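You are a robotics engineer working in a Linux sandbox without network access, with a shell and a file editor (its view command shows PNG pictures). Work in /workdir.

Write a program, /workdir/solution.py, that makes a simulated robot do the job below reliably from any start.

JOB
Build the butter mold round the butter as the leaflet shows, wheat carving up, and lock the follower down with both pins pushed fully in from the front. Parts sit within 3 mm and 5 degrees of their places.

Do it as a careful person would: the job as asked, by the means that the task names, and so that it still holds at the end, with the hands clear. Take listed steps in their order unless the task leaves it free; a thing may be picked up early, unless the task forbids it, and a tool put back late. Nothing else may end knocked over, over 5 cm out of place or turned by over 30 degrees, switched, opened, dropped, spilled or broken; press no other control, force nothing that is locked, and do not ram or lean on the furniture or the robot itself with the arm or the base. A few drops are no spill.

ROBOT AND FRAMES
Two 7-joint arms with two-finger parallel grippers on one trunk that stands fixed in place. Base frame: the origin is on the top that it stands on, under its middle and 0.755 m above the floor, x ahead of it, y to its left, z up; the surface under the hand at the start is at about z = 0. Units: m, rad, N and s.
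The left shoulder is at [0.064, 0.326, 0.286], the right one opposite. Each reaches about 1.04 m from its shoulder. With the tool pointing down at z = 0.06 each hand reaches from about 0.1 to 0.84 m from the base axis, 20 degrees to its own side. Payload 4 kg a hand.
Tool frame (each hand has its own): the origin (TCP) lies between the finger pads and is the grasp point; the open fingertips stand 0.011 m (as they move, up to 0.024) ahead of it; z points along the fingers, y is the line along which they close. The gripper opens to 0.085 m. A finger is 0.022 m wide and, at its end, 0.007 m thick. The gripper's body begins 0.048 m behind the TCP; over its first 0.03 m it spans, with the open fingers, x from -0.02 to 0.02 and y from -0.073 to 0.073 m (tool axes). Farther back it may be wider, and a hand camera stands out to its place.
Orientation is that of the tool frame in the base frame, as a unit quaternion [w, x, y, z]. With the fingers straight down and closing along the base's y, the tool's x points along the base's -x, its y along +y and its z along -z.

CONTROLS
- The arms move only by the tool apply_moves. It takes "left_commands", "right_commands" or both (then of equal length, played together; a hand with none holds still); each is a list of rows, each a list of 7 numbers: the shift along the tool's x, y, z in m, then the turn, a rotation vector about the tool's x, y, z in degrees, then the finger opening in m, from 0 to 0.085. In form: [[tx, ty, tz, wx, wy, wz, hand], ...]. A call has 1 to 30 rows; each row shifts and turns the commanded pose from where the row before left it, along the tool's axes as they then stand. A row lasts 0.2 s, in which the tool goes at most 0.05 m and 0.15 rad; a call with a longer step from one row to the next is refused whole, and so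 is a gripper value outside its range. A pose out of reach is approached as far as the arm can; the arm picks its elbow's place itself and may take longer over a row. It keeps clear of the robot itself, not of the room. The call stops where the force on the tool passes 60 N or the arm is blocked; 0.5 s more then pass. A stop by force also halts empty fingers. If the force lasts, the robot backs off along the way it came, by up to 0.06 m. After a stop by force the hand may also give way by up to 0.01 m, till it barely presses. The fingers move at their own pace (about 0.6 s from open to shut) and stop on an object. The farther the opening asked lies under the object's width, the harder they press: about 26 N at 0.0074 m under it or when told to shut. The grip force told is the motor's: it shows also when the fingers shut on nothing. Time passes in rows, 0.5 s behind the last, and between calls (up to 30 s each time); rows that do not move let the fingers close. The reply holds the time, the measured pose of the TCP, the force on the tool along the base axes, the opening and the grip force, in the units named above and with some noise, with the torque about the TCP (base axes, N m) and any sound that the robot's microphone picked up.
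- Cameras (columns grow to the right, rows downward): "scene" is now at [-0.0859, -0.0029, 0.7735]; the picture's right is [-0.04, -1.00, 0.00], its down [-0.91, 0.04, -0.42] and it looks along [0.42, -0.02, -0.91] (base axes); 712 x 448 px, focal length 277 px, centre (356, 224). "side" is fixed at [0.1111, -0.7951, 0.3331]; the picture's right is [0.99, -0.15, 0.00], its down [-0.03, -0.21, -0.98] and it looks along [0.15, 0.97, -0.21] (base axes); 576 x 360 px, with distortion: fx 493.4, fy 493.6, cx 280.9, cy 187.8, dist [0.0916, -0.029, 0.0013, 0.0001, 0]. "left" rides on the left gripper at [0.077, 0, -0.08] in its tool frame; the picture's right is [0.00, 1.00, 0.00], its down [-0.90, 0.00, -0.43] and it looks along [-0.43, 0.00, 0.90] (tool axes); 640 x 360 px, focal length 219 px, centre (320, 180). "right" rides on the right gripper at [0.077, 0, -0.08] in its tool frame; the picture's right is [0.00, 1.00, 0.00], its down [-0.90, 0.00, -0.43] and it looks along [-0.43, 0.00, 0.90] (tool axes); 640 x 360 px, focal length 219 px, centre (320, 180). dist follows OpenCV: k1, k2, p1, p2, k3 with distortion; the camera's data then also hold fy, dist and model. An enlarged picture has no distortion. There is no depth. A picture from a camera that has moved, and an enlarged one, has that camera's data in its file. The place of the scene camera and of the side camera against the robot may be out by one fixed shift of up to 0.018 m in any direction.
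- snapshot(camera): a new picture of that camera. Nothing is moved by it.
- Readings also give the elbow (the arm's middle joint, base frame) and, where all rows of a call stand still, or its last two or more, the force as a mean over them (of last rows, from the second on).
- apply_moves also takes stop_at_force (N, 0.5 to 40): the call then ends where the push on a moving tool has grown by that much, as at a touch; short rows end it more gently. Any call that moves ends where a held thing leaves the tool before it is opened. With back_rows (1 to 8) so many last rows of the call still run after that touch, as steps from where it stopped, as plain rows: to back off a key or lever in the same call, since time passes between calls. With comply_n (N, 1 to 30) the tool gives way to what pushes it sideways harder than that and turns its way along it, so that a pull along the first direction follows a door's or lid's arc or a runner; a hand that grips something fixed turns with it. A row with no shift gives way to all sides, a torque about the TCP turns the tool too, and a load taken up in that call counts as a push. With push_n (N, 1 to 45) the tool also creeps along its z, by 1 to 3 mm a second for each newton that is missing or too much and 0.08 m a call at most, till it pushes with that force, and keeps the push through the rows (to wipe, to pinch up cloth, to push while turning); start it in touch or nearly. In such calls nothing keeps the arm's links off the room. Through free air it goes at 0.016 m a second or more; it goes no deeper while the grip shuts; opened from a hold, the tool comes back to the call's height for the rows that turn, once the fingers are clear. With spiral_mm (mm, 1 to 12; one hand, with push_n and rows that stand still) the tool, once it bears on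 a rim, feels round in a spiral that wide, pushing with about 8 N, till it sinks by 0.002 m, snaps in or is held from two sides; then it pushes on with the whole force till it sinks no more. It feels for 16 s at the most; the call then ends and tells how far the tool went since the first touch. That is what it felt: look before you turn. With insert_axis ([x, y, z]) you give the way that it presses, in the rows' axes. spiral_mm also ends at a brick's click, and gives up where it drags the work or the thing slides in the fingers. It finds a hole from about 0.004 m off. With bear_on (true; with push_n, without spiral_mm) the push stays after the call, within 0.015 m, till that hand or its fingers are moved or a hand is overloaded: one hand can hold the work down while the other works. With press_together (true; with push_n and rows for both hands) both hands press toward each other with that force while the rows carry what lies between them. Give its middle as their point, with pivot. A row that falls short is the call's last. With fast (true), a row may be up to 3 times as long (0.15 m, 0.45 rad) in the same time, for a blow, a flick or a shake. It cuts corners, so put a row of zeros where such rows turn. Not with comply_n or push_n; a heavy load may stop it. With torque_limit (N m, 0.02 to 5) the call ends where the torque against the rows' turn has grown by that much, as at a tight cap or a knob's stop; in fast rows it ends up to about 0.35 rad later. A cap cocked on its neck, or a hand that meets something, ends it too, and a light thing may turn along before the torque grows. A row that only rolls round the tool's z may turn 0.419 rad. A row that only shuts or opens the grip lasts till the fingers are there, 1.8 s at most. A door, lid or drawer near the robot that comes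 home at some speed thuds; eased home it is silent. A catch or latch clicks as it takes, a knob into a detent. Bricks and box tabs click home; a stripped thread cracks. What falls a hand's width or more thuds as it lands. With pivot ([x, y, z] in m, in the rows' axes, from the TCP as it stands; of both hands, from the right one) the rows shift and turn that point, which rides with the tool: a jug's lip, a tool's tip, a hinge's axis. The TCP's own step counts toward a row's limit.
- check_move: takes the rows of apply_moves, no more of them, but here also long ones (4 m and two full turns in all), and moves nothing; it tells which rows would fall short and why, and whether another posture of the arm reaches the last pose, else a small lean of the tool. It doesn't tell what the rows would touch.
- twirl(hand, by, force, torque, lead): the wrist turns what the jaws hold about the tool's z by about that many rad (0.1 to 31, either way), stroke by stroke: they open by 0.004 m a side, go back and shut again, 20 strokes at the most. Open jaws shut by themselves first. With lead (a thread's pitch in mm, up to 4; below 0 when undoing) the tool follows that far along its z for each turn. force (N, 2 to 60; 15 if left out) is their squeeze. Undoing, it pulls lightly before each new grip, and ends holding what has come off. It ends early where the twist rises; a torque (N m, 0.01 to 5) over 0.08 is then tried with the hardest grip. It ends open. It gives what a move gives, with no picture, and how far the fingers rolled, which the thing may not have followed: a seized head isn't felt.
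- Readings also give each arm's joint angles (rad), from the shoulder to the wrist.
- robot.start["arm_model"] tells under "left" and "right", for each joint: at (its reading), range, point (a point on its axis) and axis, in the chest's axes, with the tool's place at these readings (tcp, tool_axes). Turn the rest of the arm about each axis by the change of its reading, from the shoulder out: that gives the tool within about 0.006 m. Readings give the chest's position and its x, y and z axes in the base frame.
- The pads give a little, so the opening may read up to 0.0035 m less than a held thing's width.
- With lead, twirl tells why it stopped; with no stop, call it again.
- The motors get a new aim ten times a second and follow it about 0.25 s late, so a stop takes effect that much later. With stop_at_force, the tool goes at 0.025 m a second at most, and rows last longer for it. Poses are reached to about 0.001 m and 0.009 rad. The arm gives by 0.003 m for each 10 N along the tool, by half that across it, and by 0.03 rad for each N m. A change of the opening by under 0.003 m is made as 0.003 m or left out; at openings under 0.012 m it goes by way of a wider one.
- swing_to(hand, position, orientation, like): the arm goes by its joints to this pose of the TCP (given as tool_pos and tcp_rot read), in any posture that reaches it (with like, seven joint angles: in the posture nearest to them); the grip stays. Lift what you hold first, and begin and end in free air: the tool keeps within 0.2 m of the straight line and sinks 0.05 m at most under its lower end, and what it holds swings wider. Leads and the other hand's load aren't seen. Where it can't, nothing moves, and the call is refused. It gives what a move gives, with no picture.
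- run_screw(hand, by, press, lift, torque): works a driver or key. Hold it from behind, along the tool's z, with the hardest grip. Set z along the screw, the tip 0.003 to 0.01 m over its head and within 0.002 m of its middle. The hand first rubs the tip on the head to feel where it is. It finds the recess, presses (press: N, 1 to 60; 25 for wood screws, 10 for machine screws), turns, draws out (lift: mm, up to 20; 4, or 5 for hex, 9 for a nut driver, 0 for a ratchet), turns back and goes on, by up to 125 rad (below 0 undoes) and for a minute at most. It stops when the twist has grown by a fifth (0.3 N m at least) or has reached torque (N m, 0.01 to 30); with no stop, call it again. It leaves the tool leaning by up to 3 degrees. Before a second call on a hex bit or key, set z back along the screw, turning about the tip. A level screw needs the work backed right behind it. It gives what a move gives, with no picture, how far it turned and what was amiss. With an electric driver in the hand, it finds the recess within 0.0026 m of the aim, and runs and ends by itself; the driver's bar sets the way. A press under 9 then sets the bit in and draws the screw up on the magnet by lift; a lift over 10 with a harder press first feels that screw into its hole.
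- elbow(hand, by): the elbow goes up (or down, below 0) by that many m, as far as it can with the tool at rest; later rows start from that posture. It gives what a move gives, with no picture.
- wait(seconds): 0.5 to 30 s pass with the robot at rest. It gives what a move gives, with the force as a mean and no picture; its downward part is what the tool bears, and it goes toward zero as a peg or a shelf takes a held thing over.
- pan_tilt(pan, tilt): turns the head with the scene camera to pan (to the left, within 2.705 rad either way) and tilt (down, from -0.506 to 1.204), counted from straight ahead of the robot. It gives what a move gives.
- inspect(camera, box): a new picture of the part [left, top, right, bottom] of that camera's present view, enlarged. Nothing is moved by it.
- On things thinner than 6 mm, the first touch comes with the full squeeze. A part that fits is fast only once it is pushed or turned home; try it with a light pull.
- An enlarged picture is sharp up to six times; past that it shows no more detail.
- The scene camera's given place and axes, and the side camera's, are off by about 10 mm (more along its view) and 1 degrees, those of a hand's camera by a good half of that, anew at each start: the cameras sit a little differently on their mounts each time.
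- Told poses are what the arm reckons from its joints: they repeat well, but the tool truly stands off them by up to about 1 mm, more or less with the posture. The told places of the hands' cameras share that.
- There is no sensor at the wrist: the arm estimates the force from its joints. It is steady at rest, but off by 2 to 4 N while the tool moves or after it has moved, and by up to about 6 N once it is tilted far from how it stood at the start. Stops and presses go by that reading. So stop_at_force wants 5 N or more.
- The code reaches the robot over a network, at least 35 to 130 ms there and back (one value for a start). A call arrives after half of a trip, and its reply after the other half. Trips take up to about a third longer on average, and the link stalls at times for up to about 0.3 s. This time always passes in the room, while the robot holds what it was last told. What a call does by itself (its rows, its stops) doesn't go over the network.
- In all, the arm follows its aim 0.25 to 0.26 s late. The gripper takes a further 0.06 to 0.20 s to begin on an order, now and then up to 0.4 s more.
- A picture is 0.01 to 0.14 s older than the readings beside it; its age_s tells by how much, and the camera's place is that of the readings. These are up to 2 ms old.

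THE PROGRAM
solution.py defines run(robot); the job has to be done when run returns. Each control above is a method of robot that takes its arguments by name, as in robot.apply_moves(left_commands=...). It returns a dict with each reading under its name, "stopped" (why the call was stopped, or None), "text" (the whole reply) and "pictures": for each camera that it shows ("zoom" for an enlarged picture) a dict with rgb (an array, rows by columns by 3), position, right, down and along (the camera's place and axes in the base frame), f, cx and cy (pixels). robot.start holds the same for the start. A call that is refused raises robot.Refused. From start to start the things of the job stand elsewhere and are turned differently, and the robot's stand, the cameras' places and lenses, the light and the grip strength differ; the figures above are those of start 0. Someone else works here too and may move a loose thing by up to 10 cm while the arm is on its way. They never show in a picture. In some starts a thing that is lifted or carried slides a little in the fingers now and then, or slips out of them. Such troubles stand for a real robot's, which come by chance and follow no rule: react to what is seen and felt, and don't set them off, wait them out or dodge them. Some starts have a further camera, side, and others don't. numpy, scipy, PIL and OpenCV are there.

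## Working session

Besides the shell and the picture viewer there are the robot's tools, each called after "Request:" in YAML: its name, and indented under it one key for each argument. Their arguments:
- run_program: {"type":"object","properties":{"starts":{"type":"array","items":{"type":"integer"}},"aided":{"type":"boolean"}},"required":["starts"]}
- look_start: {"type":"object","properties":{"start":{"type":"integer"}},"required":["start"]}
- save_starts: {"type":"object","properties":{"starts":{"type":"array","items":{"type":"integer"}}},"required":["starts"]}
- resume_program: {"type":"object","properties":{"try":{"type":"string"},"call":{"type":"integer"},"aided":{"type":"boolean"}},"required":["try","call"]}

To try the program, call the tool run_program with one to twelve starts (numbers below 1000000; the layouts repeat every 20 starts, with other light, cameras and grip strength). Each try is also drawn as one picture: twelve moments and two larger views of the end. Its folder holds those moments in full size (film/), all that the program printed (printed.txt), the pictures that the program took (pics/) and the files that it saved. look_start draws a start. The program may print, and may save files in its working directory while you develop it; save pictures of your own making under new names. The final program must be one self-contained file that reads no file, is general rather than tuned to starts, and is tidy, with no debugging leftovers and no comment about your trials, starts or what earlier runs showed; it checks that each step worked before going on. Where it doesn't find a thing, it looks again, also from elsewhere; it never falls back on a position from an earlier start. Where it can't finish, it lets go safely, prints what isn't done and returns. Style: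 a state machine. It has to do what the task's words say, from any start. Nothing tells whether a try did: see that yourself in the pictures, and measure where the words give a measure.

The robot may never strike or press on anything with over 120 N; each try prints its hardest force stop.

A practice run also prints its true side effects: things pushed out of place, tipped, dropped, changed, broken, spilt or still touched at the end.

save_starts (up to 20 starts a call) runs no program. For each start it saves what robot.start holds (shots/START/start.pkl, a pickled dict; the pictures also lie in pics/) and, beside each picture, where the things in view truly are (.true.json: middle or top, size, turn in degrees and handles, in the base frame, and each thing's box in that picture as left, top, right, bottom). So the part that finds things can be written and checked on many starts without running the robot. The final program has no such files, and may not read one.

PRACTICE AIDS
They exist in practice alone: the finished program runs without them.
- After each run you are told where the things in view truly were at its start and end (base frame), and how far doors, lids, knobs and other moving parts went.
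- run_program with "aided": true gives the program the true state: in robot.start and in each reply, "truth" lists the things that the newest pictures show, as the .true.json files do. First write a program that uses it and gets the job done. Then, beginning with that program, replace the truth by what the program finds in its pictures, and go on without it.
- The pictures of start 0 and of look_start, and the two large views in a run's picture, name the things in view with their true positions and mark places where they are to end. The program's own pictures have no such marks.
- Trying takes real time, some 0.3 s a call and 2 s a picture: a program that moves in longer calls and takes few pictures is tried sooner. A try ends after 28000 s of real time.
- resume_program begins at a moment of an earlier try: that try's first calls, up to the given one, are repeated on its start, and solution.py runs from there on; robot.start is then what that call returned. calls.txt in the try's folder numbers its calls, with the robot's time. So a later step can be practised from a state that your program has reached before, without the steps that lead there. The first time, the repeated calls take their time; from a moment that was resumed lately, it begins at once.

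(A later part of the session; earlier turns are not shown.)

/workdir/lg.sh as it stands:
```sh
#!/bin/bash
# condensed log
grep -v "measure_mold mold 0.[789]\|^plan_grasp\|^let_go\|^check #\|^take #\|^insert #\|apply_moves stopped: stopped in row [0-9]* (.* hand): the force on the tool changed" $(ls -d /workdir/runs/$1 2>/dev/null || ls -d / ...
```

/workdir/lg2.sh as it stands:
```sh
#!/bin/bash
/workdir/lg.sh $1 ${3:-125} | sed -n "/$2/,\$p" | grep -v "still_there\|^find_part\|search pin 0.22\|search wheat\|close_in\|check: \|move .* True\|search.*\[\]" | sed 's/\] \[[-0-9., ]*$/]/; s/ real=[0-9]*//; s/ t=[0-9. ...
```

```bash
cd /workdir; cat src/d_robot.py; cat src/z_dev.py
```

```text
# ---------------------------------------------------------------- the robot

OPEN = 0.085
WRIST = 0.31            # from the TCP back to the wrist
FRONT_LANE = 0.20       # sideways travel keeps this far ahead of the trunk


def fingertip(opening):
    """How far the fingertips stand ahead of the TCP."""
    return np.sqrt(0.0575 ** 2 - (opening / 2 - 0.0057) ** 2) - 0.0335


def finger_boxes(opening):
    tip, pad = fingertip(opening) / MM, opening / 2 / MM
    half = [(-11, 11, pad, pad + 8, tip - 12, tip), (-11, 11, pad, pad + 13, tip - 40, tip - 8),
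            (-14, 14, pad, pad + 22, tip - 58, tip - 36), (-8, 8, pad, pad + 33, tip - 62, tip - 42),
            (-8, 8, pad, pad / 2 + 53, tip - 80, tip - 58), (-8, 8, 10, 69, -95, tip - 75),
            (-20, 20, 0, pad + 14, -85, -48), (-20, 20, 0.65 * pad + 3, pad + 14, -48, tip - 45)]
    return box_grid([box for side in half for box in mirrored(side, 1)])


def hand_boxes(opening):
    body_and_camera = box_grid([(-40, 40, -43, 43, -310, -85), (40, 100, -46, 46, -115, -78)])
    return np.vstack([finger_boxes(opening), body_and_camera])


def heading(tool):
    """The tool's turn about the vertical, in degrees."""
    r = tool[:3, :3] @ DOWN[:3, :3].T
    return np.degrees(np.arctan2(r[1, 0] - r[0, 1], r[0, 0] + r[1, 1]))


def route(start, end, height):
    """Waypoints from one pose to another: up to a height, across in front of the trunk, and down."""
    high = [at_height(pose, max(height, pose[2, 3])) for pose in (start, end)]
    ahead = [shift(x=max(0.0, FRONT_LANE - pose[0, 3])) @ pose for pose in high]
    return [high[0], *ahead, high[1], end]


class Camera:
    """A camera, with what has been learnt of its mount and its colour cast."""

    def __init__(self, rig, name):
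        self.rig, self.name, self.mount, self.grey = rig, name, np.eye(4), (0.0, 0.1)
        self.whole = View(rig.robot.start['pictures'][name])

    def pose(self):
        return self.whole.pose

    def covers(self):
        return [(arm.pose, (finger_boxes if arm.name == self.name else hand_boxes)(arm.width)) for arm in self.rig.arms]

    def look(self, points=None):
        """A new picture; enlarged, where points are given, so that it just holds them."""
        size = np.array(self.whole.image.shape[1::-1])
        share = 1.0
        if points is not None:
            pixels = np.clip(self.whole.pixels(apply(inv(self.pose() @ self.mount), points)), 0, size)
            share = max(0.2, ((np.ptp(pixels, axis=0) + 12) / size).max())
        if share > 0.8:
            picture = self.rig.robot.snapshot(camera=self.name)['pictures'][self.name]
        else:
            corner = np.clip((pixels.min(0) + pixels.max(0) - share * size) / 2, 0, (1 - share) * size)
            box = [int(round(v)) for v in (*corner, *(corner + share * size))]
            picture = self.rig.robot.inspect(camera=self.name, box=box)['pictures']['zoom']
        return View(picture, self.mount, self.covers(), self.grey)

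    def learn_grey(self, slab, views):
        """Take the colour cast from the grey slab."""
        points = apply(slab, SLAB_SHAPE.core)
        colours = np.vstack([view.sample(view.project(points))[view.shows(points)] for view in views])
        self.grey = np.median(tint_of(colours), axis=0)
        for view in views:
            view.grey = self.grey


class HandCamera(Camera):
    def __init__(self, arm):
        super().__init__(arm.rig, arm.name)
        self.arm, self.on_tool = arm, inv(arm.pose) @ self.whole.pose

    def pose(self):
        return self.arm.pose @ self.on_tool

    def facing(self, eye, target):
        """The tool's pose that has this camera at the eye, under the hand, looking at the target."""
        along = unit(np.subtract(target, eye))
        right = unit(np.cross(UP, along))
        return frame(eye, np.stack([right, np.cross(along, right), along], 1)) @ inv(self.on_tool)


class Arm:
    """Moves one arm through poses in the base frame. `aim` follows the robot's commanded pose."""

    def __init__(self, rig, name):
        self.rig, self.name, self.side = rig, name, 1 if name == 'left' else -1
        self.shoulder = np.array([0.06, 0.33 * self.side, 0.286])
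        self.aim, self.opening, self.emptied = self.pose, OPEN, False
        self.camera = HandCamera(self)
        self.parking = self.camera.facing((0.31, 0.57 * self.side, 0.36), (0.27, 0, 0))

    @property
    def solid(self):
        return self.pose, hand_boxes(self.width)

    def read(self, key):
        return self.rig.readings[f'{self.name}_{key}']

    @property
    def pose(self):
        return frame(self.read('tool_pos'), Rotation.from_quat(np.roll(self.read('tcp_rot'), -1)).as_matrix())

    @property
    def width(self):
        return self.read('width')

    def azimuth(self, tool):
        x, y, _ = apply(tool, [0, 0, -WRIST]) - self.shoulder
        return np.degrees(np.arctan2(y, x))

    def winding(self, tool, near=165):
        """The tool's heading, counted so that the last joint can follow it."""
        middle = self.azimuth(tool) + self.side * near
        return middle + (heading(tool) - middle + 180) % 360 - 180

    def ease(self, tool):
        """1 for a pose well within reach, 0 for one at its edge."""
        stretch = np.linalg.norm(apply(tool, [0, 0, -WRIST]) - self.shoulder)
        wound = self.side * (self.winding(tool) - self.azimuth(tool))
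        return min((stretch - 0.245) / 0.05, (0.73 - stretch) / 0.1, (wound - 10) / 40, (345 - wound) / 40, 1)

    def path(self, targets, step, twist_step):
        poses = [self.aim]
        start = self.winding(self.aim, 180 - np.degrees(self.read('joint angles')[6]))
        for target in targets:
            origin, end = poses[-1], self.winding(target)
            upright_a, upright_b = (turn('z', -yaw) @ frame(rotation=pose[:3, :3])
                                    for yaw, pose in ((start, origin), (end, target)))
            lean, run = untwist(inv(upright_a) @ upright_b), target[:3, 3] - origin[:3, 3]
            angle = np.radians(abs(end - start)) + np.linalg.norm(lean)
            count = int(np.ceil(max(np.linalg.norm(run) / step, angle / twist_step) - 1e-6))
            for t in np.linspace(0, 1, count + 1)[1:]:
                yaw = start + t * (end - start)
                poses.append(shift(*origin[:3, 3] + t * run) @ turn('z', yaw) @ upright_a @ twist(t * lean))
            start = end
        return poses

    def rows(self, poses):
        steps = [untwist(inv(a) @ b) for a, b in zip(poses, poses[1:])]
        return [[*map(float, step[:3]), *map(float, np.degrees(step[3:])), self.opening] for step in steps]

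    def reaches(self, *targets):
        poses = self.path(targets, 0.4, 0.8)
        try:
            reply = self.rig.robot.check_move(**{f'{self.name}_commands': self.rows([*poses, poses[-1]])})
        except self.rig.robot.Refused:
            return False
        return 'fall short' not in reply['text']

    def command(self, rows, **options):
        self.rig.readings = self.rig.robot.apply_moves(**{f'{self.name}_commands': rows}, **options)
        self.emptied |= 'left the tool' in (self.rig.readings['stopped'] or '')
        return self.rig.readings['stopped']

    def move(self, *targets, opening=None, step=0.035, guard=None):
        """Go through the targets; with a guard (N), only up to a touch. Tells whether it got there."""
        if opening is not None:
            self.opening = float(opening)
        poses = self.path(targets, step, 0.14)
        rows = self.rows([*poses, poses[-1]])
        for first in range(0, len(rows), 30):
            if self.command(rows[first:first + 30], **({'stop_at_force': guard} if guard else {})):
                self.aim = self.pose
                return False
        distance, angle = apart(poses[-1], self.pose)
        arrived = distance < 2 * MM and angle < 1.2
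        if guard:
            self.aim = poses[-1]
        else:
            self.aim = poses[-1] @ twist(0.4 * untwist(inv(poses[-1]) @ self.pose)) if arrived else self.pose
        return arrived

    def travel(self, *targets, **options):
        """Move through free air, and once more to the last target if the arm ends beside it, touching nothing."""
        if self.move(*targets, **options):
            return True
        touching = self.rig.readings['stopped'] or np.linalg.norm(self.read('force')) > 9
        return not touching and apart(self.aim, targets[-1])[0] < 0.02 and self.move(targets[-1])

    def rise(self, height):
        """Go up to a height; aslant, where the other arm is in the way straight up."""
        for _ in range(3):
            if self.aim[2, 3] > height - 5 * MM or self.reaches(at_height(self.aim, height)):
                break
            self.move(shift(0.025, 0.025 * self.side, 0.02) @ self.aim)
        self.move(at_height(self.aim, max(height, self.aim[2, 3])))

    def grip(self, opening):
        self.opening = float(opening)
        self.command(self.rows([self.aim, self.aim]))
        self.emptied = self.read('gripper_force') < 0.8

    def pinch(self, width):
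        """Close on a soft thing by short strokes, until one of them ends with just enough force to carry it.

        The jaws squeeze hard once they are asked for much over a millimetre less than the width, so most
        strokes stay short of that.
        """
        for depth in (-0.7, 0.1, 0.6, *np.linspace(0.95, 1.25, 18), 1.4, 1.6, 2.0, 2.8, 3.7, 4.5, 5.3):
            opening, forces = width - depth * MM, []
            self.grip(opening + 3.4 * MM)
            while len(forces) < 3 and min(forces, default=1.0) >= 1.0:
                self.grip(opening)
                forces.append(self.read('gripper_force'))
            if len(forces) == 3 and np.mean(forces) >= 1.45:
                return

    def holds(self, width):
        """Whether a thing of that width is in the fingers; a soft one may press back very little."""
        pressing = self.read('gripper_force') > 0.8 or not self.emptied
        return pressing and abs(self.width - width) < min(6 * MM, 0.6 * width)

    def park(self, height):
        """Stand aside with the open hand, in the posture from which the whole board is in reach."""
        if apart(self.pose, self.parking)[0] > 5 * MM and not self.move(*route(self.aim, self.parking, height)):
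            self.rise(height)
            self.travel(*route(self.aim, self.parking, height))
        joints = self.read('joint angles')
        if joints[1] < 0 or joints[5] < 0 or apart(self.pose, self.parking)[0] > 5 * MM:
            self.rise(0.26)
            self.rig.readings = self.rig.robot.swing_to(
                hand=self.name, position=self.parking[:3, 3].tolist(), like=[-1.0, 0.5, 0.0, 1.3, 0.0, 1.5, 0.0],
                orientation=np.roll(Rotation.from_matrix(self.parking[:3, :3]).as_quat(), 1).tolist())
            self.aim = self.pose
        if self.opening != OPEN:
            self.grip(OPEN)


class Rig:
    def __init__(self, robot):
        self.robot, self.readings = robot, robot.start
        self.arms = [Arm(self, 'left'), Arm(self, 'right')]
        self.scene = Camera(self, 'scene')

    def other(self, arm):
        return self.arms[arm is self.arms[0]]

    def turn_head(self, pan, tilt):
        self.readings = self.robot.pan_tilt(pan=pan, tilt=tilt)
        self.scene.whole = View(self.robot.snapshot(camera='scene')['pictures']['scene'])


# ---- development logging
import pickle, time, os
np.set_printoptions(precision=1, suppress=True, linewidth=220)
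K6 = np.array([1e3, 1e3, 1e3, 57.296, 57.296, 57.296])
LOG = open('log.txt', 'w', buffering=1); TRUTH = {}; COUNT = [0]
def log(*a): print(*a, file=LOG)
KEY = {'wheat': BLOCK, 'short': SHORT, 'long': LONG, 'worked': BUTTER, 'follower': FOLLOWER, 'pin': PIN, 'slab': SLAB}
class Spy:
    def __init__(s, robot): s.robot = robot; s.start = robot.start; s.Refused = robot.Refused; s.n = 0; s.last = {}
    def __getattr__(s, name):
        def call(**kw):
            s.n += 1
            try: r = getattr(s.robot, name)(**kw)
            except s.Refused as e: log('    REFUSED', name, e); raise
            if name == 'check_move' and 'fall short' in r['text']: log('    check:', r['text'].replace(' hand would fall short', '')[:110])
            if r.get('stopped'): log(f'    #{s.n} {name} stopped:', r['stopped'][:95])
            if name == 'swing_to': log('    swing', kw['hand'], s.last.get(kw['hand'] + '_joint angles'), '->', r[kw['hand'] + '_joint angles'])
            if 'clock' in r:
                s.last = r
                ex = [l for l in r['text'].split('\n') if not l.startswith(('stopped', 'left', 'right', 'chest', 'head', 'clock'))]
                if ex: log(f'    #{s.n} text', str(ex)[:200])
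            if r.get('truth') and r.get('pictures'):
                t = r['truth']; t = t['things'] if isinstance(t, dict) else t
                for k, kind in KEY.items():
                    new = [u for u in t if k in u['name']]
                    if new: TRUTH[kind] = new
            return r
        return call
def versus(kind, pose):
    kind = KINDS.get(kind.name, SLAB)
    if kind not in TRUTH: return ''
    b = kind.shape.corners; c = apply(pose, (b.min(0) + b.max(0)) / 2)
    if kind is SLAB: c = c + [0, 0, 0.003]
    t = min(TRUTH[kind], key=lambda t: np.linalg.norm(t['centre'] - c))
    return f"err {(c - t['centre']) * 1000} (true yaw {t['yaw']} tilt {t['tilt']})"
def ptxt(pose):
    e = Rotation.from_matrix(pose[:3, :3]).as_euler('ZYX', degrees=True)
    return f'{pose[:3, 3] * 1000} {e}'
def pack(v): return dict(png=cv2.imencode('.png', v.raw)[1], pose=v.pose, f=v.f, centre=v.centre, covers=v.covers, grey=v.grey)
_vinit = View.__init__
def vinit(s, picture, *a, **k): _vinit(s, picture, *a, **k); s.raw = picture['rgb']
View.__init__ = vinit
_best = best_fit
def best_fit(kind, guesses, views, doubt, reach, solids=(), rating=belief):
    import sys
    sure, pose = _best(kind, guesses, views, doubt, reach, solids, rating)
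    who = sys._getframe(1).f_code.co_name
    if who in ('held_fit', 'seated_fit'): who = sys._getframe(2).f_code.co_name
    return note(who, kind, guesses, views, doubt, reach, solids, sure, pose)
_resting = resting_fit
def resting_fit(kind, guesses, views, reach, solids):
    import sys
    sure, pose = _resting(kind, guesses, views, reach, solids)
    return note(sys._getframe(1).f_code.co_name, kind, guesses, views, LOOSE, reach, solids, sure, pose)
def note(who, kind, guesses, views, doubt, reach, solids, sure, pose):
    if who not in ('search', 'loose_fit', '<genexpr>', 'free_fit') and (who != 'still_there' or sure < 0.65):
        COUNT[0] += 1
        log(f'    [{COUNT[0]}] {who} {kind.name} {sure:.2f}', [round(float(belief(kind.shape, kind.tint, pose, [v], solids)), 2) for v in views] if len(views) > 1 else '', ptxt(pose), versus(kind, pose))
        if who not in ('measure_mold', 'still_there') or sure < 0.6:
            pickle.dump(dict(kind=kind.name, guesses=guesses, views=[pack(v) for v in views], doubt=doubt, reach=reach, solids=solids, pose=pose, truth=TRUTH.get(kind)), open(f'fit{COUNT[0]}.pkl', 'wb'))
    return sure, pose
_free = free_fit
def free_fit(kind, near, views, slab, solids):
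    t = time.time(); sure, pose = _free(kind, near, views, slab, solids); log('    free_fit took', round(time.time() - t))
    return note('survey', kind, near, views, LOOSE, 0, solids, sure, pose)
_search = search
def search(kind, view, middle, extent, *a, **k):
    found = _search(kind, view, middle, extent, *a, **k)
    if kind is not SLAB or not found or found[0][0] < 0.75:
        log('    search', kind.name, extent[0], [(round(float(s), 2), *(p[:3, 3] * 1000).round().astype(int).tolist()) for s, p in found[:4]])
    return found
_pinch = Arm.pinch
STROKES = []
_grip = Arm.grip
def grip(s, o): _grip(s, o); STROKES.append(f"{o * 1000:.1f}>{s.width * 1000:.1f}:{s.read('gripper_force')}")
Arm.grip = grip
def pinch(s, w): STROKES.clear(); r = _pinch(s, w); log('    pinch', ' '.join(STROKES)); return r
Arm.pinch = pinch
_move = Arm.move
def move(s, *t, **k):
    ok = _move(s, *t, **k)
    if not ok or k.get('guard'): log('    move', s.name, ok, 'off', (s.pose[:3, 3] - t[-1][:3, 3]) * 1000, round(apart(s.pose, t[-1])[1], 1), s.read('force'), s.read('joint angles') if not k.get('guard') else '')
    return ok
Arm.move = move
KINDS = {k.name: k for k in (SLAB, BLOCK, SHORT, LONG, BUTTER, FOLLOWER, PIN)}
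def cams(job): return (job.rig.scene, *(a.camera for a in job.rig.arms))
def save(job, spy):
    start = {k: v for k, v in dict(spy.start).items() if k != 'pictures'}; start['pictures'] = {k: dict(v) for k, v in spy.start['pictures'].items()}
    return dict(n=spy.n, start=start, readings={k: v for k, v in job.rig.readings.items() if k != 'pictures'}, cams=[(c.mount, c.grey, c.whole.pose) for c in cams(job)], arms=[(a.aim, a.opening) for a in job.rig.arms],
                slab=job.slab, placed={STEPS.index(k): v for k, v in job.placed.items()}, loose=[(p.kind.name, p.pose) for p in job.loose], stands=job.stands)
def restore(job, st):
    job.rig.readings = st['readings']; job.slab = st['slab']; job.placed = {STEPS[k]: v for k, v in st['placed'].items()}; job.mold = mold_of(job.placed)
    job.loose = [Part(KINDS[k], p) for k, p in st['loose']]; job.stands = st.get('stands', [])
    for c, v in zip(cams(job), st['cams']): c.mount, c.grey, c.whole.pose = v
    for a, v in zip(job.rig.arms, st['arms']): a.aim, a.opening = v
RESUME = UNTIL = HOOK = LOST = None
def run(robot):
    spy = Spy(robot); t0 = time.time(); trail = []
    if RESUME:
        st = pickle.load(open(RESUME, 'rb')); spy.start = st['start']; job = Job(spy); restore(job, st); spy.n = st['n']
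    else: job = Job(spy)
    for name in STATES:
        def wrap(f=getattr(job, name), name=name):
            trail.append(name)
            if name == 'next_step': pickle.dump(save(job, spy), open(f'state{spy.n}.pkl', 'wb')); return f()
            log(f"{name} #{spy.n} t={job.rig.readings['clock']} real={time.time() - t0:.0f}", job.step.name if job.step and name == 'find_part' else '',
                job.grasp.name if name == 'approach' else '', (ptxt(job.part.pose), versus(job.part.kind, job.part.pose)) if name == 'take' else '',
                (job.grasp.arm.width, job.grasp.arm.read('gripper_force')) if name in ('carry', 'insert', 'dropped', 'hand_over') else '')
            return f()
        setattr(job, name, wrap)
    if RESUME: job.prepare = job.next_step
    if LOST:
        job.step = next(s for s in STEPS if s not in job.placed); job.rig.readings = spy.wait(seconds=0.5)
        for a in job.rig.arms: a.aim, a.opening = a.pose, min(a.width, OPEN)
        for k, p in LOST[1:]:
            p = min((q for q in job.loose if q.kind is k), key=lambda q: np.linalg.norm(q.middle[:2] - np.array(p) * MM), default=None)
            if p: job.loose.remove(p); k.stand is None or job.stands.append((p.pose, k.stand))
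        job.part = Part(job.step.kind, shift(*np.array(LOST[0]) * MM)); job.prepare = job.survey
    if HOOK: HOOK(job, spy)
    if UNTIL is not None:
        inner = job.next_step
        job.next_step = lambda: inner() if len(job.placed) < UNTIL else None
    job.run()
    for c in (job.rig.scene, *(a.camera for a in job.rig.arms)): log(c.name, untwist(c.mount) * K6, np.array(c.grey) * 100)
    for s, p in job.placed.items(): log(s.name, untwist(inv(nearest_twin(s.kind, s.place, p)) @ p) * K6)
    print({n: trail.count(n) for n in ('find_part', 'approach', 'carry', 'dropped', 'put_back', 'push_pin', 'hand_over', 'survey')}, round(time.time() - t0))
STATES = [n for n in 'next_step prepare find_slab find_part plan_grasp approach take carry dropped insert put_back let_go check push_pin finish hand_over survey'.split() if hasattr(Job, n)]
```

```bash
cd /workdir; ./lg2.sh 050_start510 "pin" 150 | tail -120
```

```text
 [71] measure_hold follower 0.80 [0.78, 0.81] [216. -70.9 88.4] [89.9 -0.2 1.9] err [1.9 -1. -0.6] ( -90.0 tilt 0)
 [73] check follower 0.78 [0.76, 0.61] [216.6 -70.4 72.1] [89.7 -0. -0.1] err [0.6 -1.4 0.1] ( -90.0 tilt 0)
approach #292 ('left', -50, 0, 180, 0) 
 [74] approach pin 0.84 [185.9 -241.5 29.7] [0.2 -1.5 0.] err [-0.1 -1.5 -0.3] ( -90.0 tilt 90)
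 search pin 0.03 [(0.84, 186, -242, 30), (0.75, 183, -243, 21), (0.57, 194, -244, 19)]
 [75] approach pin 0.81 [0.81, 0.82] [185.9 -241.3 30.4] [0.1 -1.2 0.] err [-0.1 -1.3 0.4] ( -90.0 tilt 90)
 [76] take pin 0.79 [185.5 -241.4 30.3] [0. -1.3 0.] err [-0.5 -1.4 0.3] ( -90.0 tilt 90)
carry #300 (0.016, 39.6)
 [78] measure_hold pin 0.75 [0.74, 0.76] [115.6 -40.1 131.6] [0.7 0.7 -0.1] err [-0.4 -1.1 -0.4] ( -89.0 tilt 91)
 [80] measure_hold pin 0.72 [0.74, 0.69] [115.7 -40.2 86.5] [-0.1 -0.2 0.] err [-0.3 -1.2 -0.5] ( -90.0 tilt 90)
 [82] measure_hold pin 0.74 [0.69, 0.78] [134.5 -40.2 88.] [0.2 0.3 0.] err [-0.5 -1.2 1.] ( -90.0 tilt 90)
 [84] check pin 0.66 [0.77, 0.58] [198.9 -40.4 88.2] [0.5 -0.9 -0.1] err [0.9 -1.4 2.2] ( -90.0 tilt 89)
push_pin #320 
 [86] check pin 0.67 [0.68, 0.63] [210. -40.3 87.6] [-0. 0. -0.1] err [1. -1.3 1.6] ( -90.0 tilt 90)
approach #337 ('left', -50, 20, 180, 0) 
 [87] approach pin 0.81 [183.3 -317.5 27.3] [0.9 -3.8 -0.] err [-2.7 -2.5 -2.7] ( -90.0 tilt 90)
 search pin 0.03 [(0.68, 180, -319, 20), (0.65, 188, -319, 23), (0.65, 171, -323, 4), (0.64, 193, -317, 31)]
 move left False off [2.9 19. -0.8] 1.7 [0.7, 1.8, -2.1] [1.154, 1.023, -0.401, 0.86, 0.035, 1.354, -1.396]
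 move left False off [3. 19.2 -0.5] 1.7 [0.8, 1.8, -2.1] [1.152, 1.021, -0.403, 0.862, 0.035, 1.354, -1.396]
survey #341 
 move left False off [-162.4 -761.7 -199.] 86.5 [0.7, 1.8, -2.2] [1.152, 1.021, -0.403, 0.86, 0.035, 1.354, -1.396]
 [88] back_to_displaced end wall 0.82 [215.4 -128.1 30.9] [179.9 -0.3 0.] err [-0.4 -1.1 0.9] ( 0.0 tilt 0)
 [89] back_to_displaced end wall 0.93 [215.6 -13.9 30.8] [-0. 0.2 0.2] err [-0.2 -1. 0.8] ( 0.0 tilt 0)
 [90] back_to_displaced side wall 0.98 [249.7 -71.1 31.3] [90. -0.1 -0.1] err [0.6 -1.2 1.3] ( -90.0 tilt 0)
 [91] back_to_displaced side wall 0.97 [181.8 -70.8 30.7] [-89.9 0.3 0.2] err [0.7 -1. 0.7] ( -90.0 tilt 0)
 [92] back_to_displaced follower 0.83 [215.9 -70.7 72.7] [89.9 -0.3 -0.4] err [-0.3 -0.8 0.7] ( -90.0 tilt 0)
 [93] back_to_displaced pin 0.64 [210.2 -40.1 87.6] [-0.1 0.1 -0.1] err [1.2 -1.1 1.6] ( -90.0 tilt 90)
survey #380 
 free_fit took 14
 [94] survey pin 0.18 [0.19, 0.27, 0.19, 0.1] [183.8 -30. 102.8] [88.5 2.1 -0.] err [-25.2 9. 16.8] ( -90.0 tilt 90)
 [95] back_to_displaced end wall 0.83 [215.4 -128.2 30.9] [179.9 -0.3 0.1] err [-0.4 -1.2 0.9] ( 0.0 tilt 0)
 [96] back_to_displaced end wall 0.94 [215.6 -13.8 30.8] [0.1 0.2 0.3] err [-0.2 -0.9 0.8] ( 0.0 tilt 0)
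 [97] back_to_displaced side wall 0.97 [249.4 -71. 31.4] [90.1 -0.2 0.1] err [0.5 -1.1 1.4] ( -90.0 tilt 0)
 [98] back_to_displaced side wall 0.95 [181.9 -70.8 30.6] [-89.9 0.3 0.2] err [0.8 -1. 0.6] ( -90.0 tilt 0)
 [99] back_to_displaced follower 0.85 [216. -70.6 72.7] [90.1 -0.3 -0.4] err [-0.2 -0.8 0.7] ( -90.0 tilt 0)
 [100] back_to_displaced pin 0.64 [210.2 -40.1 87.6] [-0. 0.1 -0.1] err [1.2 -1.1 1.6] ( -90.0 tilt 90)
approach #402 ('left', -50, 20, 180, 0) 
 [101] approach pin 0.79 [184.1 -316.9 27.5] [0.9 -3.6 0.] err [-1.9 -1.9 -2.5] ( -90.0 tilt 90)
 search pin 0.03 [(0.67, 200, -316, 31), (0.67, 188, -319, 21), (0.64, 173, -322, 7), (0.58, 181, -317, 22)]
 move left False off [1.3 6.3 0.5] 0.3 [1.3, 3.4, -0.9] [1.182, 1.045, -0.387, 0.792, 0.045, 1.386, -1.417]
 move left False off [0.9 5.1 0.2] 0.4 [0.0, 3.1, -2.0] [1.183, 1.047, -0.387, 0.787, 0.045, 1.388, -1.417]
survey #406 
 move left False off [-163.5 -775.3 -198.2] 86.1 [0.1, 3.0, -2.0] [1.183, 1.047, -0.387, 0.787, 0.045, 1.388, -1.417]
 move left False off [1.8 -0.5 1.5] 0.4 [1.7, 0.8, -1.6] [-0.579, 0.232, 0.347, 1.667, -0.367, 1.747, -0.532]
 move left False off [2.3 0.5 -2.9] 0.4 [0.1, 2.7, -0.8] [1.295, 1.197, -0.419, 0.188, 0.4, 1.777, -0.777]
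 move left False off [2.5 0.4 -1.2] 0.3 [-0.1, 2.5, -2.2] [1.295, 1.196, -0.419, 0.185, 0.4, 1.778, -0.775]
 move left False off [-1.5 0.4 -1.7] 0.1 [1.9, 0.9, -0.8] [-0.621, 0.225, 0.305, 1.682, -0.36, 1.73, -0.532]
 [102] back_to_displaced end wall 0.83 [215.4 -128.2 30.9] [179.9 -0.3 0.1] err [-0.4 -1.2 0.9] ( 0.0 tilt 0)
 [103] back_to_displaced end wall 0.93 [215.6 -13.8 30.8] [0. 0.2 0.3] err [-0.2 -0.9 0.8] ( 0.0 tilt 0)
 [104] back_to_displaced side wall 0.98 [249.6 -71.1 31.3] [90. -0.1 -0.] err [0.6 -1.1 1.3] ( -90.0 tilt 0)
 [105] back_to_displaced side wall 0.97 [181.9 -70.9 30.7] [-90. 0.3 0.2] err [0.8 -1. 0.7] ( -90.0 tilt 0)
 [106] back_to_displaced follower 0.84 [216. -70.6 72.7] [90. -0.4 -0.5] err [-0.3 -0.8 0.7] ( -90.0 tilt 0)
 [107] back_to_displaced pin 0.65 [210.1 -40.1 87.6] [-0.1 0.1 -0.1] err [1.1 -1.1 1.6] ( -90.0 tilt 90)
survey #446 
 free_fit took 14
 [108] survey pin 0.20 [0.16, 0.24, 0.27, 0.09] [183.3 -82.5 102.1] [-87.9 4.2 0.] err [-25.7 -43.5 16.1] ( -90.0 tilt 90)
 [109] back_to_displaced end wall 0.81 [215.4 -128.2 31.] [179.9 -0.2 0.1] err [-0.4 -1.1 1.] ( 0.0 tilt 0)
 [110] back_to_displaced end wall 0.94 [215.6 -13.9 30.8] [-0. 0.2 0.2] err [-0.3 -1. 0.8] ( 0.0 tilt 0)
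 [111] back_to_displaced side wall 0.99 [249.7 -71.1 31.3] [90. -0.1 -0.] err [0.6 -1.2 1.3] ( -90.0 tilt 0)
 [112] back_to_displaced side wall 0.96 [181.9 -70.9 30.6] [-90. 0.3 0.2] err [0.8 -1. 0.6] ( -90.0 tilt 0)
 [113] back_to_displaced follower 0.83 [215.9 -70.7 72.7] [89.8 -0.1 -0.4] err [-0.3 -0.8 0.7] ( -90.0 tilt 0)
 [114] back_to_displaced pin 0.64 [210. -40.1 87.6] [-0.1 0.1 -0.1] err [1. -1.1 1.6] ( -90.0 tilt 90)
approach #468 ('left', -50, 20, 180, 2) 
 [115] approach pin 0.85 [183.9 -318.2 26.1] [1.1 -2.1 0.] err [-2.1 -3.2 -3.9] ( -90.0 tilt 90)
 search pin 0.03 [(0.7, 184, -325, 15), (0.67, 192, -316, 29), (0.54, 175, -328, 9)]
 [116] approach pin 0.83 [0.81, 0.85] [185.9 -316. 29.4] [0.9 -1.7 -0.] err [-0.1 -1. -0.6] ( -90.0 tilt 90)
 [117] take pin 0.79 [186.1 -316. 29.7] [0.6 -1.7 0.] err [0.1 -1. -0.3] ( -90.0 tilt 90)
carry #476 (0.016, 39.7)
 [119] measure_hold pin 0.75 [0.75, 0.75] [116.1 -102.2 134.9] [0.6 1. -0.3] err [0.1 -1.2 0.9] ( -90.0 tilt 91)
 [120] measure_mold mold 0.68 [215.8 -71.6 39.3] [0.1 0.1 -0.1] err [0.8 -1.6 1.3] ( -90.0 tilt 0)
 [121] measure_hold pin 0.76 [0.77, 0.75] [115.3 -102.6 88.4] [0.4 0.4 -0.4] err [0.3 -1.6 1.4] ( -90.0 tilt 90)
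 [123] measure_hold pin 0.74 [0.7, 0.79] [133.4 -103.3 87.6] [-0.2 0.1 -0.4] err [0.4 -1.3 0.6] ( -90.0 tilt 90)
 [125] check pin 0.66 [0.6, 0.69] [192.8 -103.5 87.] [0.7 -0.6 -0.1] err [0.8 -1.5 1.] ( -88.0 tilt 88)
push_pin #496 
 [127] check pin 0.73 [0.67, 0.81] [209.8 -103. 86.9] [0.1 -0. -0.1] err [0.8 -1. 0.9] ( -90.0 tilt 90)
finish #506 
 [128] back_to_displaced end wall 0.83 [215.2 -128.6 30.6] [-179.7 -0.3 0.2] err [-0.6 -1.5 0.6] ( 0.0 tilt 0)
 [129] back_to_displaced end wall 0.94 [215.3 -14.2 30.5] [0.3 0.3 0.2] err [-0.5 -1.3 0.5] ( 0.0 tilt 0)
 [130] back_to_displaced side wall 0.98 [249.3 -71.2 30.9] [90.1 -0.1 -0.] err [0.3 -1.3 0.9] ( -90.0 tilt 0)
 [131] back_to_displaced side wall 0.96 [181.5 -71.6 30.5] [-89.8 0.3 0.1] err [0.5 -0.8 0.5] ( -90.0 tilt 0)
 [132] back_to_displaced follower 0.83 [215.8 -70.9 72.4] [89.8 0.1 -0.3] err [-0.4 -0.8 0.4] ( -90.0 tilt 0)
 [133] back_to_displaced pin 0.67 [208.6 -40.7 87.3] [0.1 0.2 -0.1] err [-0.4 -1.7 1.3] ( -90.0 tilt 90)
 [134] back_to_displaced pin 0.59 [205.4 -103.3 86.9] [0.5 -0. -0.1] err [-3.6 -1.3 0.9] ( -90.0 tilt 90)
 [136] check pin 0.72 [0.66, 0.88] [209.8 -103.1 85.8] [0.5 0.2 -0.1] err [0.8 -1.1 -0.2] ( -90.0 tilt 90)
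finish #514 
 [137] back_to_displaced end wall 0.83 [215.2 -128.4 30.6] [-179.8 -0.4 0.1] err [-0.6 -1.3 0.6] ( 0.0 tilt 0)
 [138] back_to_displaced end wall 0.95 [215.3 -14. 30.5] [0.3 0.3 0.1] err [-0.6 -1.1 0.5] ( 0.0 tilt 0)
 [139] back_to_displaced side wall 0.99 [249.4 -71.1 30.7] [90.1 -0.1 -0.] err [0.4 -1.1 0.7] ( -90.0 tilt 0)
 [140] back_to_displaced side wall 0.96 [181.5 -71.5 30.5] [-89.9 0.2 0.1] err [0.4 -0.6 0.5] ( -90.0 tilt 0)
 [141] back_to_displaced follower 0.82 [215.8 -70.7 72.3] [89.7 0.1 -0.5] err [-0.4 -0.7 0.3] ( -90.0 tilt 0)
 [142] back_to_displaced pin 0.60 [205. -40.5 87.3] [0. 0.2 -0.1] err [-4. -1.5 1.3] ( -90.0 tilt 90)
 [144] check pin 0.67 [0.72, 0.61] [209.8 -40.7 86.7] [0.1 0.3 -0.1] err [0.8 -1.7 0.7] ( -90.0 tilt 90)
finish #520 
 [145] back_to_displaced end wall 0.83 [215.2 -128.4 30.4] [-179.8 -0.4 0.1] err [-0.5 -1.4 0.4] ( 0.0 tilt 0)
 [146] back_to_displaced end wall 0.94 [215.3 -14.1 30.3] [0.3 0.3 0.2] err [-0.5 -1.2 0.3] ( 0.0 tilt 0)
 [147] back_to_displaced side wall 0.98 [249.4 -71.1 30.5] [90.1 -0.1 0.] err [0.4 -1.2 0.5] ( -90.0 tilt 0)
 [148] back_to_displaced side wall 0.96 [181.6 -71.6 30.3] [-89.9 0.2 0.1] err [0.5 -0.7 0.3] ( -90.0 tilt 0)
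 [149] back_to_displaced follower 0.83 [215.9 -70.8 72.2] [89.7 0.1 -0.4] err [-0.3 -0.7 0.2] ( -90.0 tilt 0)
 [150] back_to_displaced pin 0.71 [208.7 -103.3 85.6] [0.4 0.3 -0.1] err [-0.3 -1.3 -0.4] ( -90.0 tilt 90)
 [151] back_to_displaced pin 0.56 [205.3 -40.6 86.7] [0. 0.3 -0.1] err [-3.7 -1.6 0.7] ( -90.0 tilt 90)
 [153] check pin 0.65 [0.68, 0.61] [210. -40.7 86.9] [0. 0.3 -0.1] err [1. -1.7 0.9] ( -90.0 tilt 90)
finish #526 
 [154] back_to_displaced end wall 0.83 [215.2 -128.4 30.5] [-179.9 -0.4 0.1] err [-0.5 -1.3 0.5] ( 0.0 tilt 0)
 [155] back_to_displaced end wall 0.94 [215.4 -14. 30.5] [0.3 0.3 0.2] err [-0.4 -1.1 0.5] ( 0.0 tilt 0)
 [156] back_to_displaced side wall 0.98 [249.5 -71.1 30.6] [90.1 -0.1 0.1] err [0.5 -1.2 0.6] ( -90.0 tilt 0)
 [157] back_to_displaced side wall 0.96 [181.6 -71.4 30.5] [-89.9 0.3 0.] err [0.6 -0.6 0.5] ( -90.0 tilt 0)
 [158] back_to_displaced follower 0.81 [215.9 -70.7 72.2] [89.7 0.1 -0.4] err [-0.3 -0.7 0.2] ( -90.0 tilt 0)
 [159] back_to_displaced pin 0.63 [210.2 -103.3 85.8] [0.4 0.4 -0.1] err [1.2 -1.3 -0.2] ( -90.0 tilt 90)
scene [16.1 12.9 -6.1 0.1 0.2 0.6] [-3.5 7.3]
left [0.5 4. -13.6 1. -0.2 -0.1] [-4.1 9.5]
right [0.5 1.8 8.1 0.2 0.2 -0.2] [-2.5 8.]
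the wheat block [-0.2 0.1 0.2 0.2 0.1 0.2]
the right end wall [-0.6 0.1 0. -0.2 -0.1 0.2]
the left end wall [0.1 1.1 -0. 0.6 -0.1 0.5]
the butter [-1.3 0.3 0.1 -0.2 0.6 -0.3]
the back wall [0.7 -0.2 0.9 0.1 -0.2 -0.1]
the front wall [-0. -0.3 0.2 -0.3 0.3 -0.]
the follower [0.1 -0.6 -0.2 -0.1 -0.1 -0.2]
the right pin [0.5 -0.9 -1.9 0. 0. 0.5]
the left pin [0.5 -0.5 -0.7 0. 0.1 0.1]
```

```bash
cd /workdir; ./lg2.sh 050_start511 "pin" 150 | grep -v "back_to_disp\|measure_hold" | head -50; echo ======; for s in 519 508 512 516; do echo "== $s"; grep -n "^survey\|^dropped\|^put_back\|^approach\|move .* False.*\[.*\] \[" runs/050_start$s/log.txt | cut -c1-140; done
```

```text
 pinch 54.1>54.4:0.1 50.7>51.2:0.2 53.3>54.4:0.1 49.9>50.4:0.4 52.8>53.6:0.0 49.4>49.6:0.6 52.5>52.7:0.1 49.1>50.0:0.8 52.4>52.7:0.1 49.0>49.1:1.7 49.
carry #145 (0.0491, 1.5)
 [37] check butter 0.97 [0.96, 0.98] [215. -68.8 50.5] [90.4 1. -0.2] err [-0. 1.4 0.5] ( -90.0 tilt 0)
approach #166 ('left', 20, 0, 0, 0) 
 move left False off [2.1 -0.2 -1.] 0.2 [-0.7, 0.4, -0.9] [1.124, 0.885, -0.391, 0.979, 0.305, 1.33, 0.112]
 [38] approach side wall 0.91 [280.5 -283.3 12.5] [90.1 0. 0.] err [0.5 1.7 0.5] ( -90.0 tilt 0)
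 search side wall 0.03 [(0.91, 281, -283, 12)]
 [39] approach side wall 0.87 [0.92, 0.93] [280.4 -283.2 13.3] [90.1 0. 0.] err [0.4 1.8 1.3] ( -90.0 tilt 0)
 [40] take side wall 0.99 [280.3 -285.4 13.5] [90.1 -0.1 0.] err [0.4 -0.4 1.5] ( -90.0 tilt 0)
carry #175 (0.012, 43.6)
 move left False off [0.3 0.1 3.9] 0.2 [0.6, 0.0, 2.7] 
 [47] check side wall 0.94 [0.95, 0.94] [249.5 -67.5 30.9] [90.2 -0.3 0.] err [0.5 1.3 0.9] ( -90.0 tilt 0)
approach #197 ('right', 0, 0, 0, 1) 
 [48] approach side wall 0.92 [345.2 -283.6 12.3] [90.1 0. 0.] err [0.2 1.4 0.3] ( -90.0 tilt 0)
 search side wall 0.03 [(0.92, 345, -284, 12), (0.68, 342, -283, 0)]
 [49] approach side wall 0.92 [0.94, 0.91] [345.4 -283.7 12.7] [90.1 0. 0.] err [0.4 1.3 0.7] ( -90.0 tilt 0)
 [50] take side wall 0.93 [345.8 -284.5 13.3] [90. 0.6 -0.6] err [0.4 0.9 1.3] ( -90.0 tilt 0)
carry #205 (0.012, 44.0)
 move right False off [-0.1 -0.1 9.7] 0.4 [-0.7, -0.3, 0.9] 
 move right False off [-0. 0.3 3.8] 0.2 [-0.6, -0.1, -0.1] 
 [56] check side wall 0.96 [0.98, 0.9] [180.2 -67.8 30.3] [-89.7 0.1 -0.2] err [-0.7 1.2 0.3] ( -90.0 tilt 0)
approach #229 ('left', 0, 0, 0, 0) 
 [57] approach follower 0.71 [249.3 86.7 13.2] [0. 0. 0.] err [-0.7 1.7 1.2] ( 0.0 tilt 0)
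 search follower 0.03 [(0.74, 250, 87, 12)]
 [58] approach follower 0.74 [0.72, 0.76] [249.5 86.7 12.8] [0.1 0. 0.] err [-0.5 1.7 0.8] ( 0.0 tilt 0)
 [59] take follower 0.72 [249.7 86.6 12.4] [0.2 -0.1 0.] err [-0.3 1.6 0.4] ( 0.0 tilt 0)
carry #238 (0.0235, 43.5)
 [67] check follower 0.79 [0.71, 0.86] [215.5 -69.3 72.5] [89.4 -0.3 -0.1] err [0.4 0.5 0.5] ( 90.0 tilt 0)
 move left False off [-1.3 1.2 -1.2] 0.3 [-0.7, 0.1, 0.0] [-0.239, 0.269, 0.824, 1.7, -0.419, 1.789, -0.389]
approach #264 ('left', -50, 0, 180, 0) 
 [68] approach pin 0.77 [188. -242.3 14.7] [0.6 -1.8 0.] err [2. -2.3 -15.3] ( -90.0 tilt 90)
 search pin 0.03 [(0.84, 186, -238, 30), (0.78, 188, -242, 15), (0.72, 181, -243, 14)]
 [69] approach pin 0.83 [0.82, 0.84] [186.4 -238. 30.5] [0.1 -0.7 0.] err [0.4 2. 0.5] ( -90.0 tilt 90)
 [70] take pin 0.79 [186.4 -237.7 30.5] [0.2 -0.7 -0.] err [0.4 2.3 0.5] ( -90.0 tilt 90)
carry #272 (0.016, 44.0)
 [78] check pin 0.68 [0.65, 0.71] [197.4 -36.9 87.] [0.5 -1. -0.] err [0.4 1.1 1.] ( -90.0 tilt 89)
push_pin #292 
 move left False off [-2. -0.3 0.4] 0.3 [-4.3, 0.2, 0.3] 
 [80] check pin 0.69 [0.76, 0.62] [209.8 -36.8 86.9] [0.1 0. -0.] err [0.8 1.2 0.9] ( -90.0 tilt 90)
approach #307 ('left', -50, 0, 180, 2) 
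 [81] approach pin 0.76 [186.2 -316.5 25.1] [-4.9 6.5 -0.] err [0.2 -1.5 -4.9] ( -90.0 tilt 90)
 search pin 0.03 [(0.78, 182, -318, 23), (0.58, 188, -323, 16)]
 move left False off [1.6 8.4 0.1] 0.9 [0.3, 1.2, -1.2] [1.37, 0.632, -0.093, 1.597, 0.014, 0.48, -1.454]
 move left False off [1.5 8.6 0.5] 0.9 [0.3, 1.1, -1.1] [1.368, 0.63, -0.093, 1.599, 0.014, 0.478, -1.454]
survey #311 
 move left False off [-168.3 -754.6 -179.8] 86.4 [0.2, 1.1, -1.0] [1.368, 0.632, -0.093, 1.599, 0.014, 0.478, -1.452]
survey #348 
 free_fit took 12
 [88] survey pin 0.22 [0.17, 0.0, 0.19, 0.27] [182.6 -32.4 103.2] [-92.1 3.5 0.] err [-26.4 5.6 17.2] ( -90.0 tilt 90)
 swing right [1.307, -0.658, 1.56, 1.702, 0.12, 1.62, -1.306] -> [-0.583, 0.227, 0.353, 1.682, -0.365, 1.737, -0.524]
======
== 519
10:approach #36 t=111.2 real=359  ('right', 0, 0, 0, 1)  
32:approach #65 t=177.5 real=420  ('right', 0, 0, 0, 0)  
57:approach #96 t=232.5 real=494  ('left', -16, 0, 0, 1)  
84:approach #127 t=280.6 real=574  ('left', 10, 0, 0, 0)  
89:survey #132 t=294.0 real=590    
99:approach #151 t=332.8 real=656  ('left', 0, 0, 0, 0)  
120:approach #241 t=458.7 real=811  ('left', 0, 0, 0, 0)  
143:approach #271 t=512.1 real=896  ('right', 0, 0, 0, 1)  
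165:approach #301 t=566.4 real=979  ('right', 0, 0, 90, 1)  
189:approach #334 t=622.7 real=1068  ('left', -50, 0, 180, 0)  
220:approach #379 t=700.9 real=1191  ('left', -50, 20, 180, 0)  
== 508
11:approach #38 t=119.2 real=349  ('right', 0, 0, 0, 0)  
33:approach #67 t=187.8 real=417  ('left', 0, 0, 0, 1)  
56:approach #96 t=229.4 real=487  ('left', 0, 0, 0, 1)  
81:approach #125 t=273.9 real=556  ('right', -10, 0, 0, 1)  
104:approach #179 t=349.2 real=670  ('left', 0, 0, 0, 0)  
126:approach #209 t=402.1 real=755  ('right', 0, 0, 0, 1)  
148:approach #239 t=454.4 real=825  ('right', 0, 0, 90, 1)  
173:approach #272 t=508.6 real=921  ('left', -50, 0, 180, 0)  
177:approach #277 t=531.1 real=943  ('left', -50, 0, 180, 2)  
181:approach #282 t=544.7 real=967  ('left', -50, 20, 180, 0)  
212:approach #325 t=625.8 real=1103  ('left', -50, 20, 180, 0)  
213:    move left False off [ 0.2  0.9 -1.8] 0.3 [-1.9, -0.9, 0.4] [0.909, 0.817, -0.379, 1.347, -0.084, 1.168, -1.14]
== 512
10:approach #36 t=110.7 real=378  ('right', 0, 0, 0, 1)  
31:    move right False off [-1.2 -1.4 -1.2] 0.3 [-1.0, -0.4, 1.6] [-0.648, 0.222, 0.283, 1.688, -0.354, 1.726, -0.534]
33:approach #67 t=180.1 real=444  ('left', 0, 0, 0, 1)  
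56:approach #96 t=221.9 real=505  ('left', 0, 0, 0, 1)  
80:approach #125 t=264.6 real=571  ('left', 10, 0, 0, 0)  
102:approach #170 t=329.3 real=663  ('left', 0, 0, 0, 0)  
126:approach #200 t=382.5 real=733  ('right', 0, 0, 0, 1)  
148:approach #230 t=435.0 real=801  ('right', 0, 0, 90, 1)  
171:    move right False off [-1.7 -0.9  1.6] 0.2 [-0.8, -0.4, 0.1] [-0.333, 0.243, 0.682, 1.695, -0.398, 1.772, -0.438]
174:approach #264 t=486.6 real=906  ('left', -50, 0, 180, 0)  
178:    move left False off [-1.2  1.3 -1.4] 0.2 [-0.2, -1.3, -0.2] [-0.876, 0.225, -0.007, 1.676, -0.325, 1.707, -0.606]
179:approach #271 t=510.7 real=927  ('left', -50, 0, 180, 0)  
210:approach #314 t=588.0 real=1064  ('left', -50, 20, 180, 0)  
214:approach #319 t=610.7 real=1087  ('left', -50, -20, 180, 0)  
218:approach #324 t=625.9 real=1109  ('left', -50, 20, 180, 0)  
== 516
10:approach #36 t=112.7 real=361  ('right', 0, 0, 0, 1)  
20:    move right False off [-0.9 -0.5 15. ] 0.3 [1.1, 0.8, -0.4] [0.209, 0.524, -0.939, 2.142, 0.616, 0.768, 0.019]
21:dropped #46 t=157.1 real=386    (0.0, 16.0)
25:survey #51 t=159.4 real=390    
31:    move left False off [-1.6  0.1  1.2] 0.3 [-0.9, -1.3, 0.7] [0.017, 0.363, 1.22, 1.7, -0.478, 1.873, -0.237]
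34:approach #72 t=201.7 real=469  ('left', 0, 0, 0, 0)  
35:    move left False off [ 2.9 -1.4  1.1] 0.2 [1.2, 0.6, 0.8] [1.365, 0.429, 0.274, 1.897, 0.11, 0.737, 0.304]
56:approach #102 t=253.8 real=527  ('left', 0, 0, 0, 1)  
78:approach #131 t=294.7 real=585  ('left', 0, 0, 0, 1)  
101:approach #160 t=337.2 real=646  ('left', 0, 0, 0, 0)  
124:approach #237 t=438.7 real=781  ('right', 0, 0, 0, 1)  
152:approach #271 t=506.1 real=890  ('right', 0, 0, 0, 1)  
174:approach #301 t=560.1 real=969  ('left', 0, 0, 90, 0)  
198:approach #334 t=615.8 real=1061  ('left', -50, 0, 180, 0)  
227:approach #377 t=693.6 real=1173  ('left', -50, 20, 180, 2)  
```

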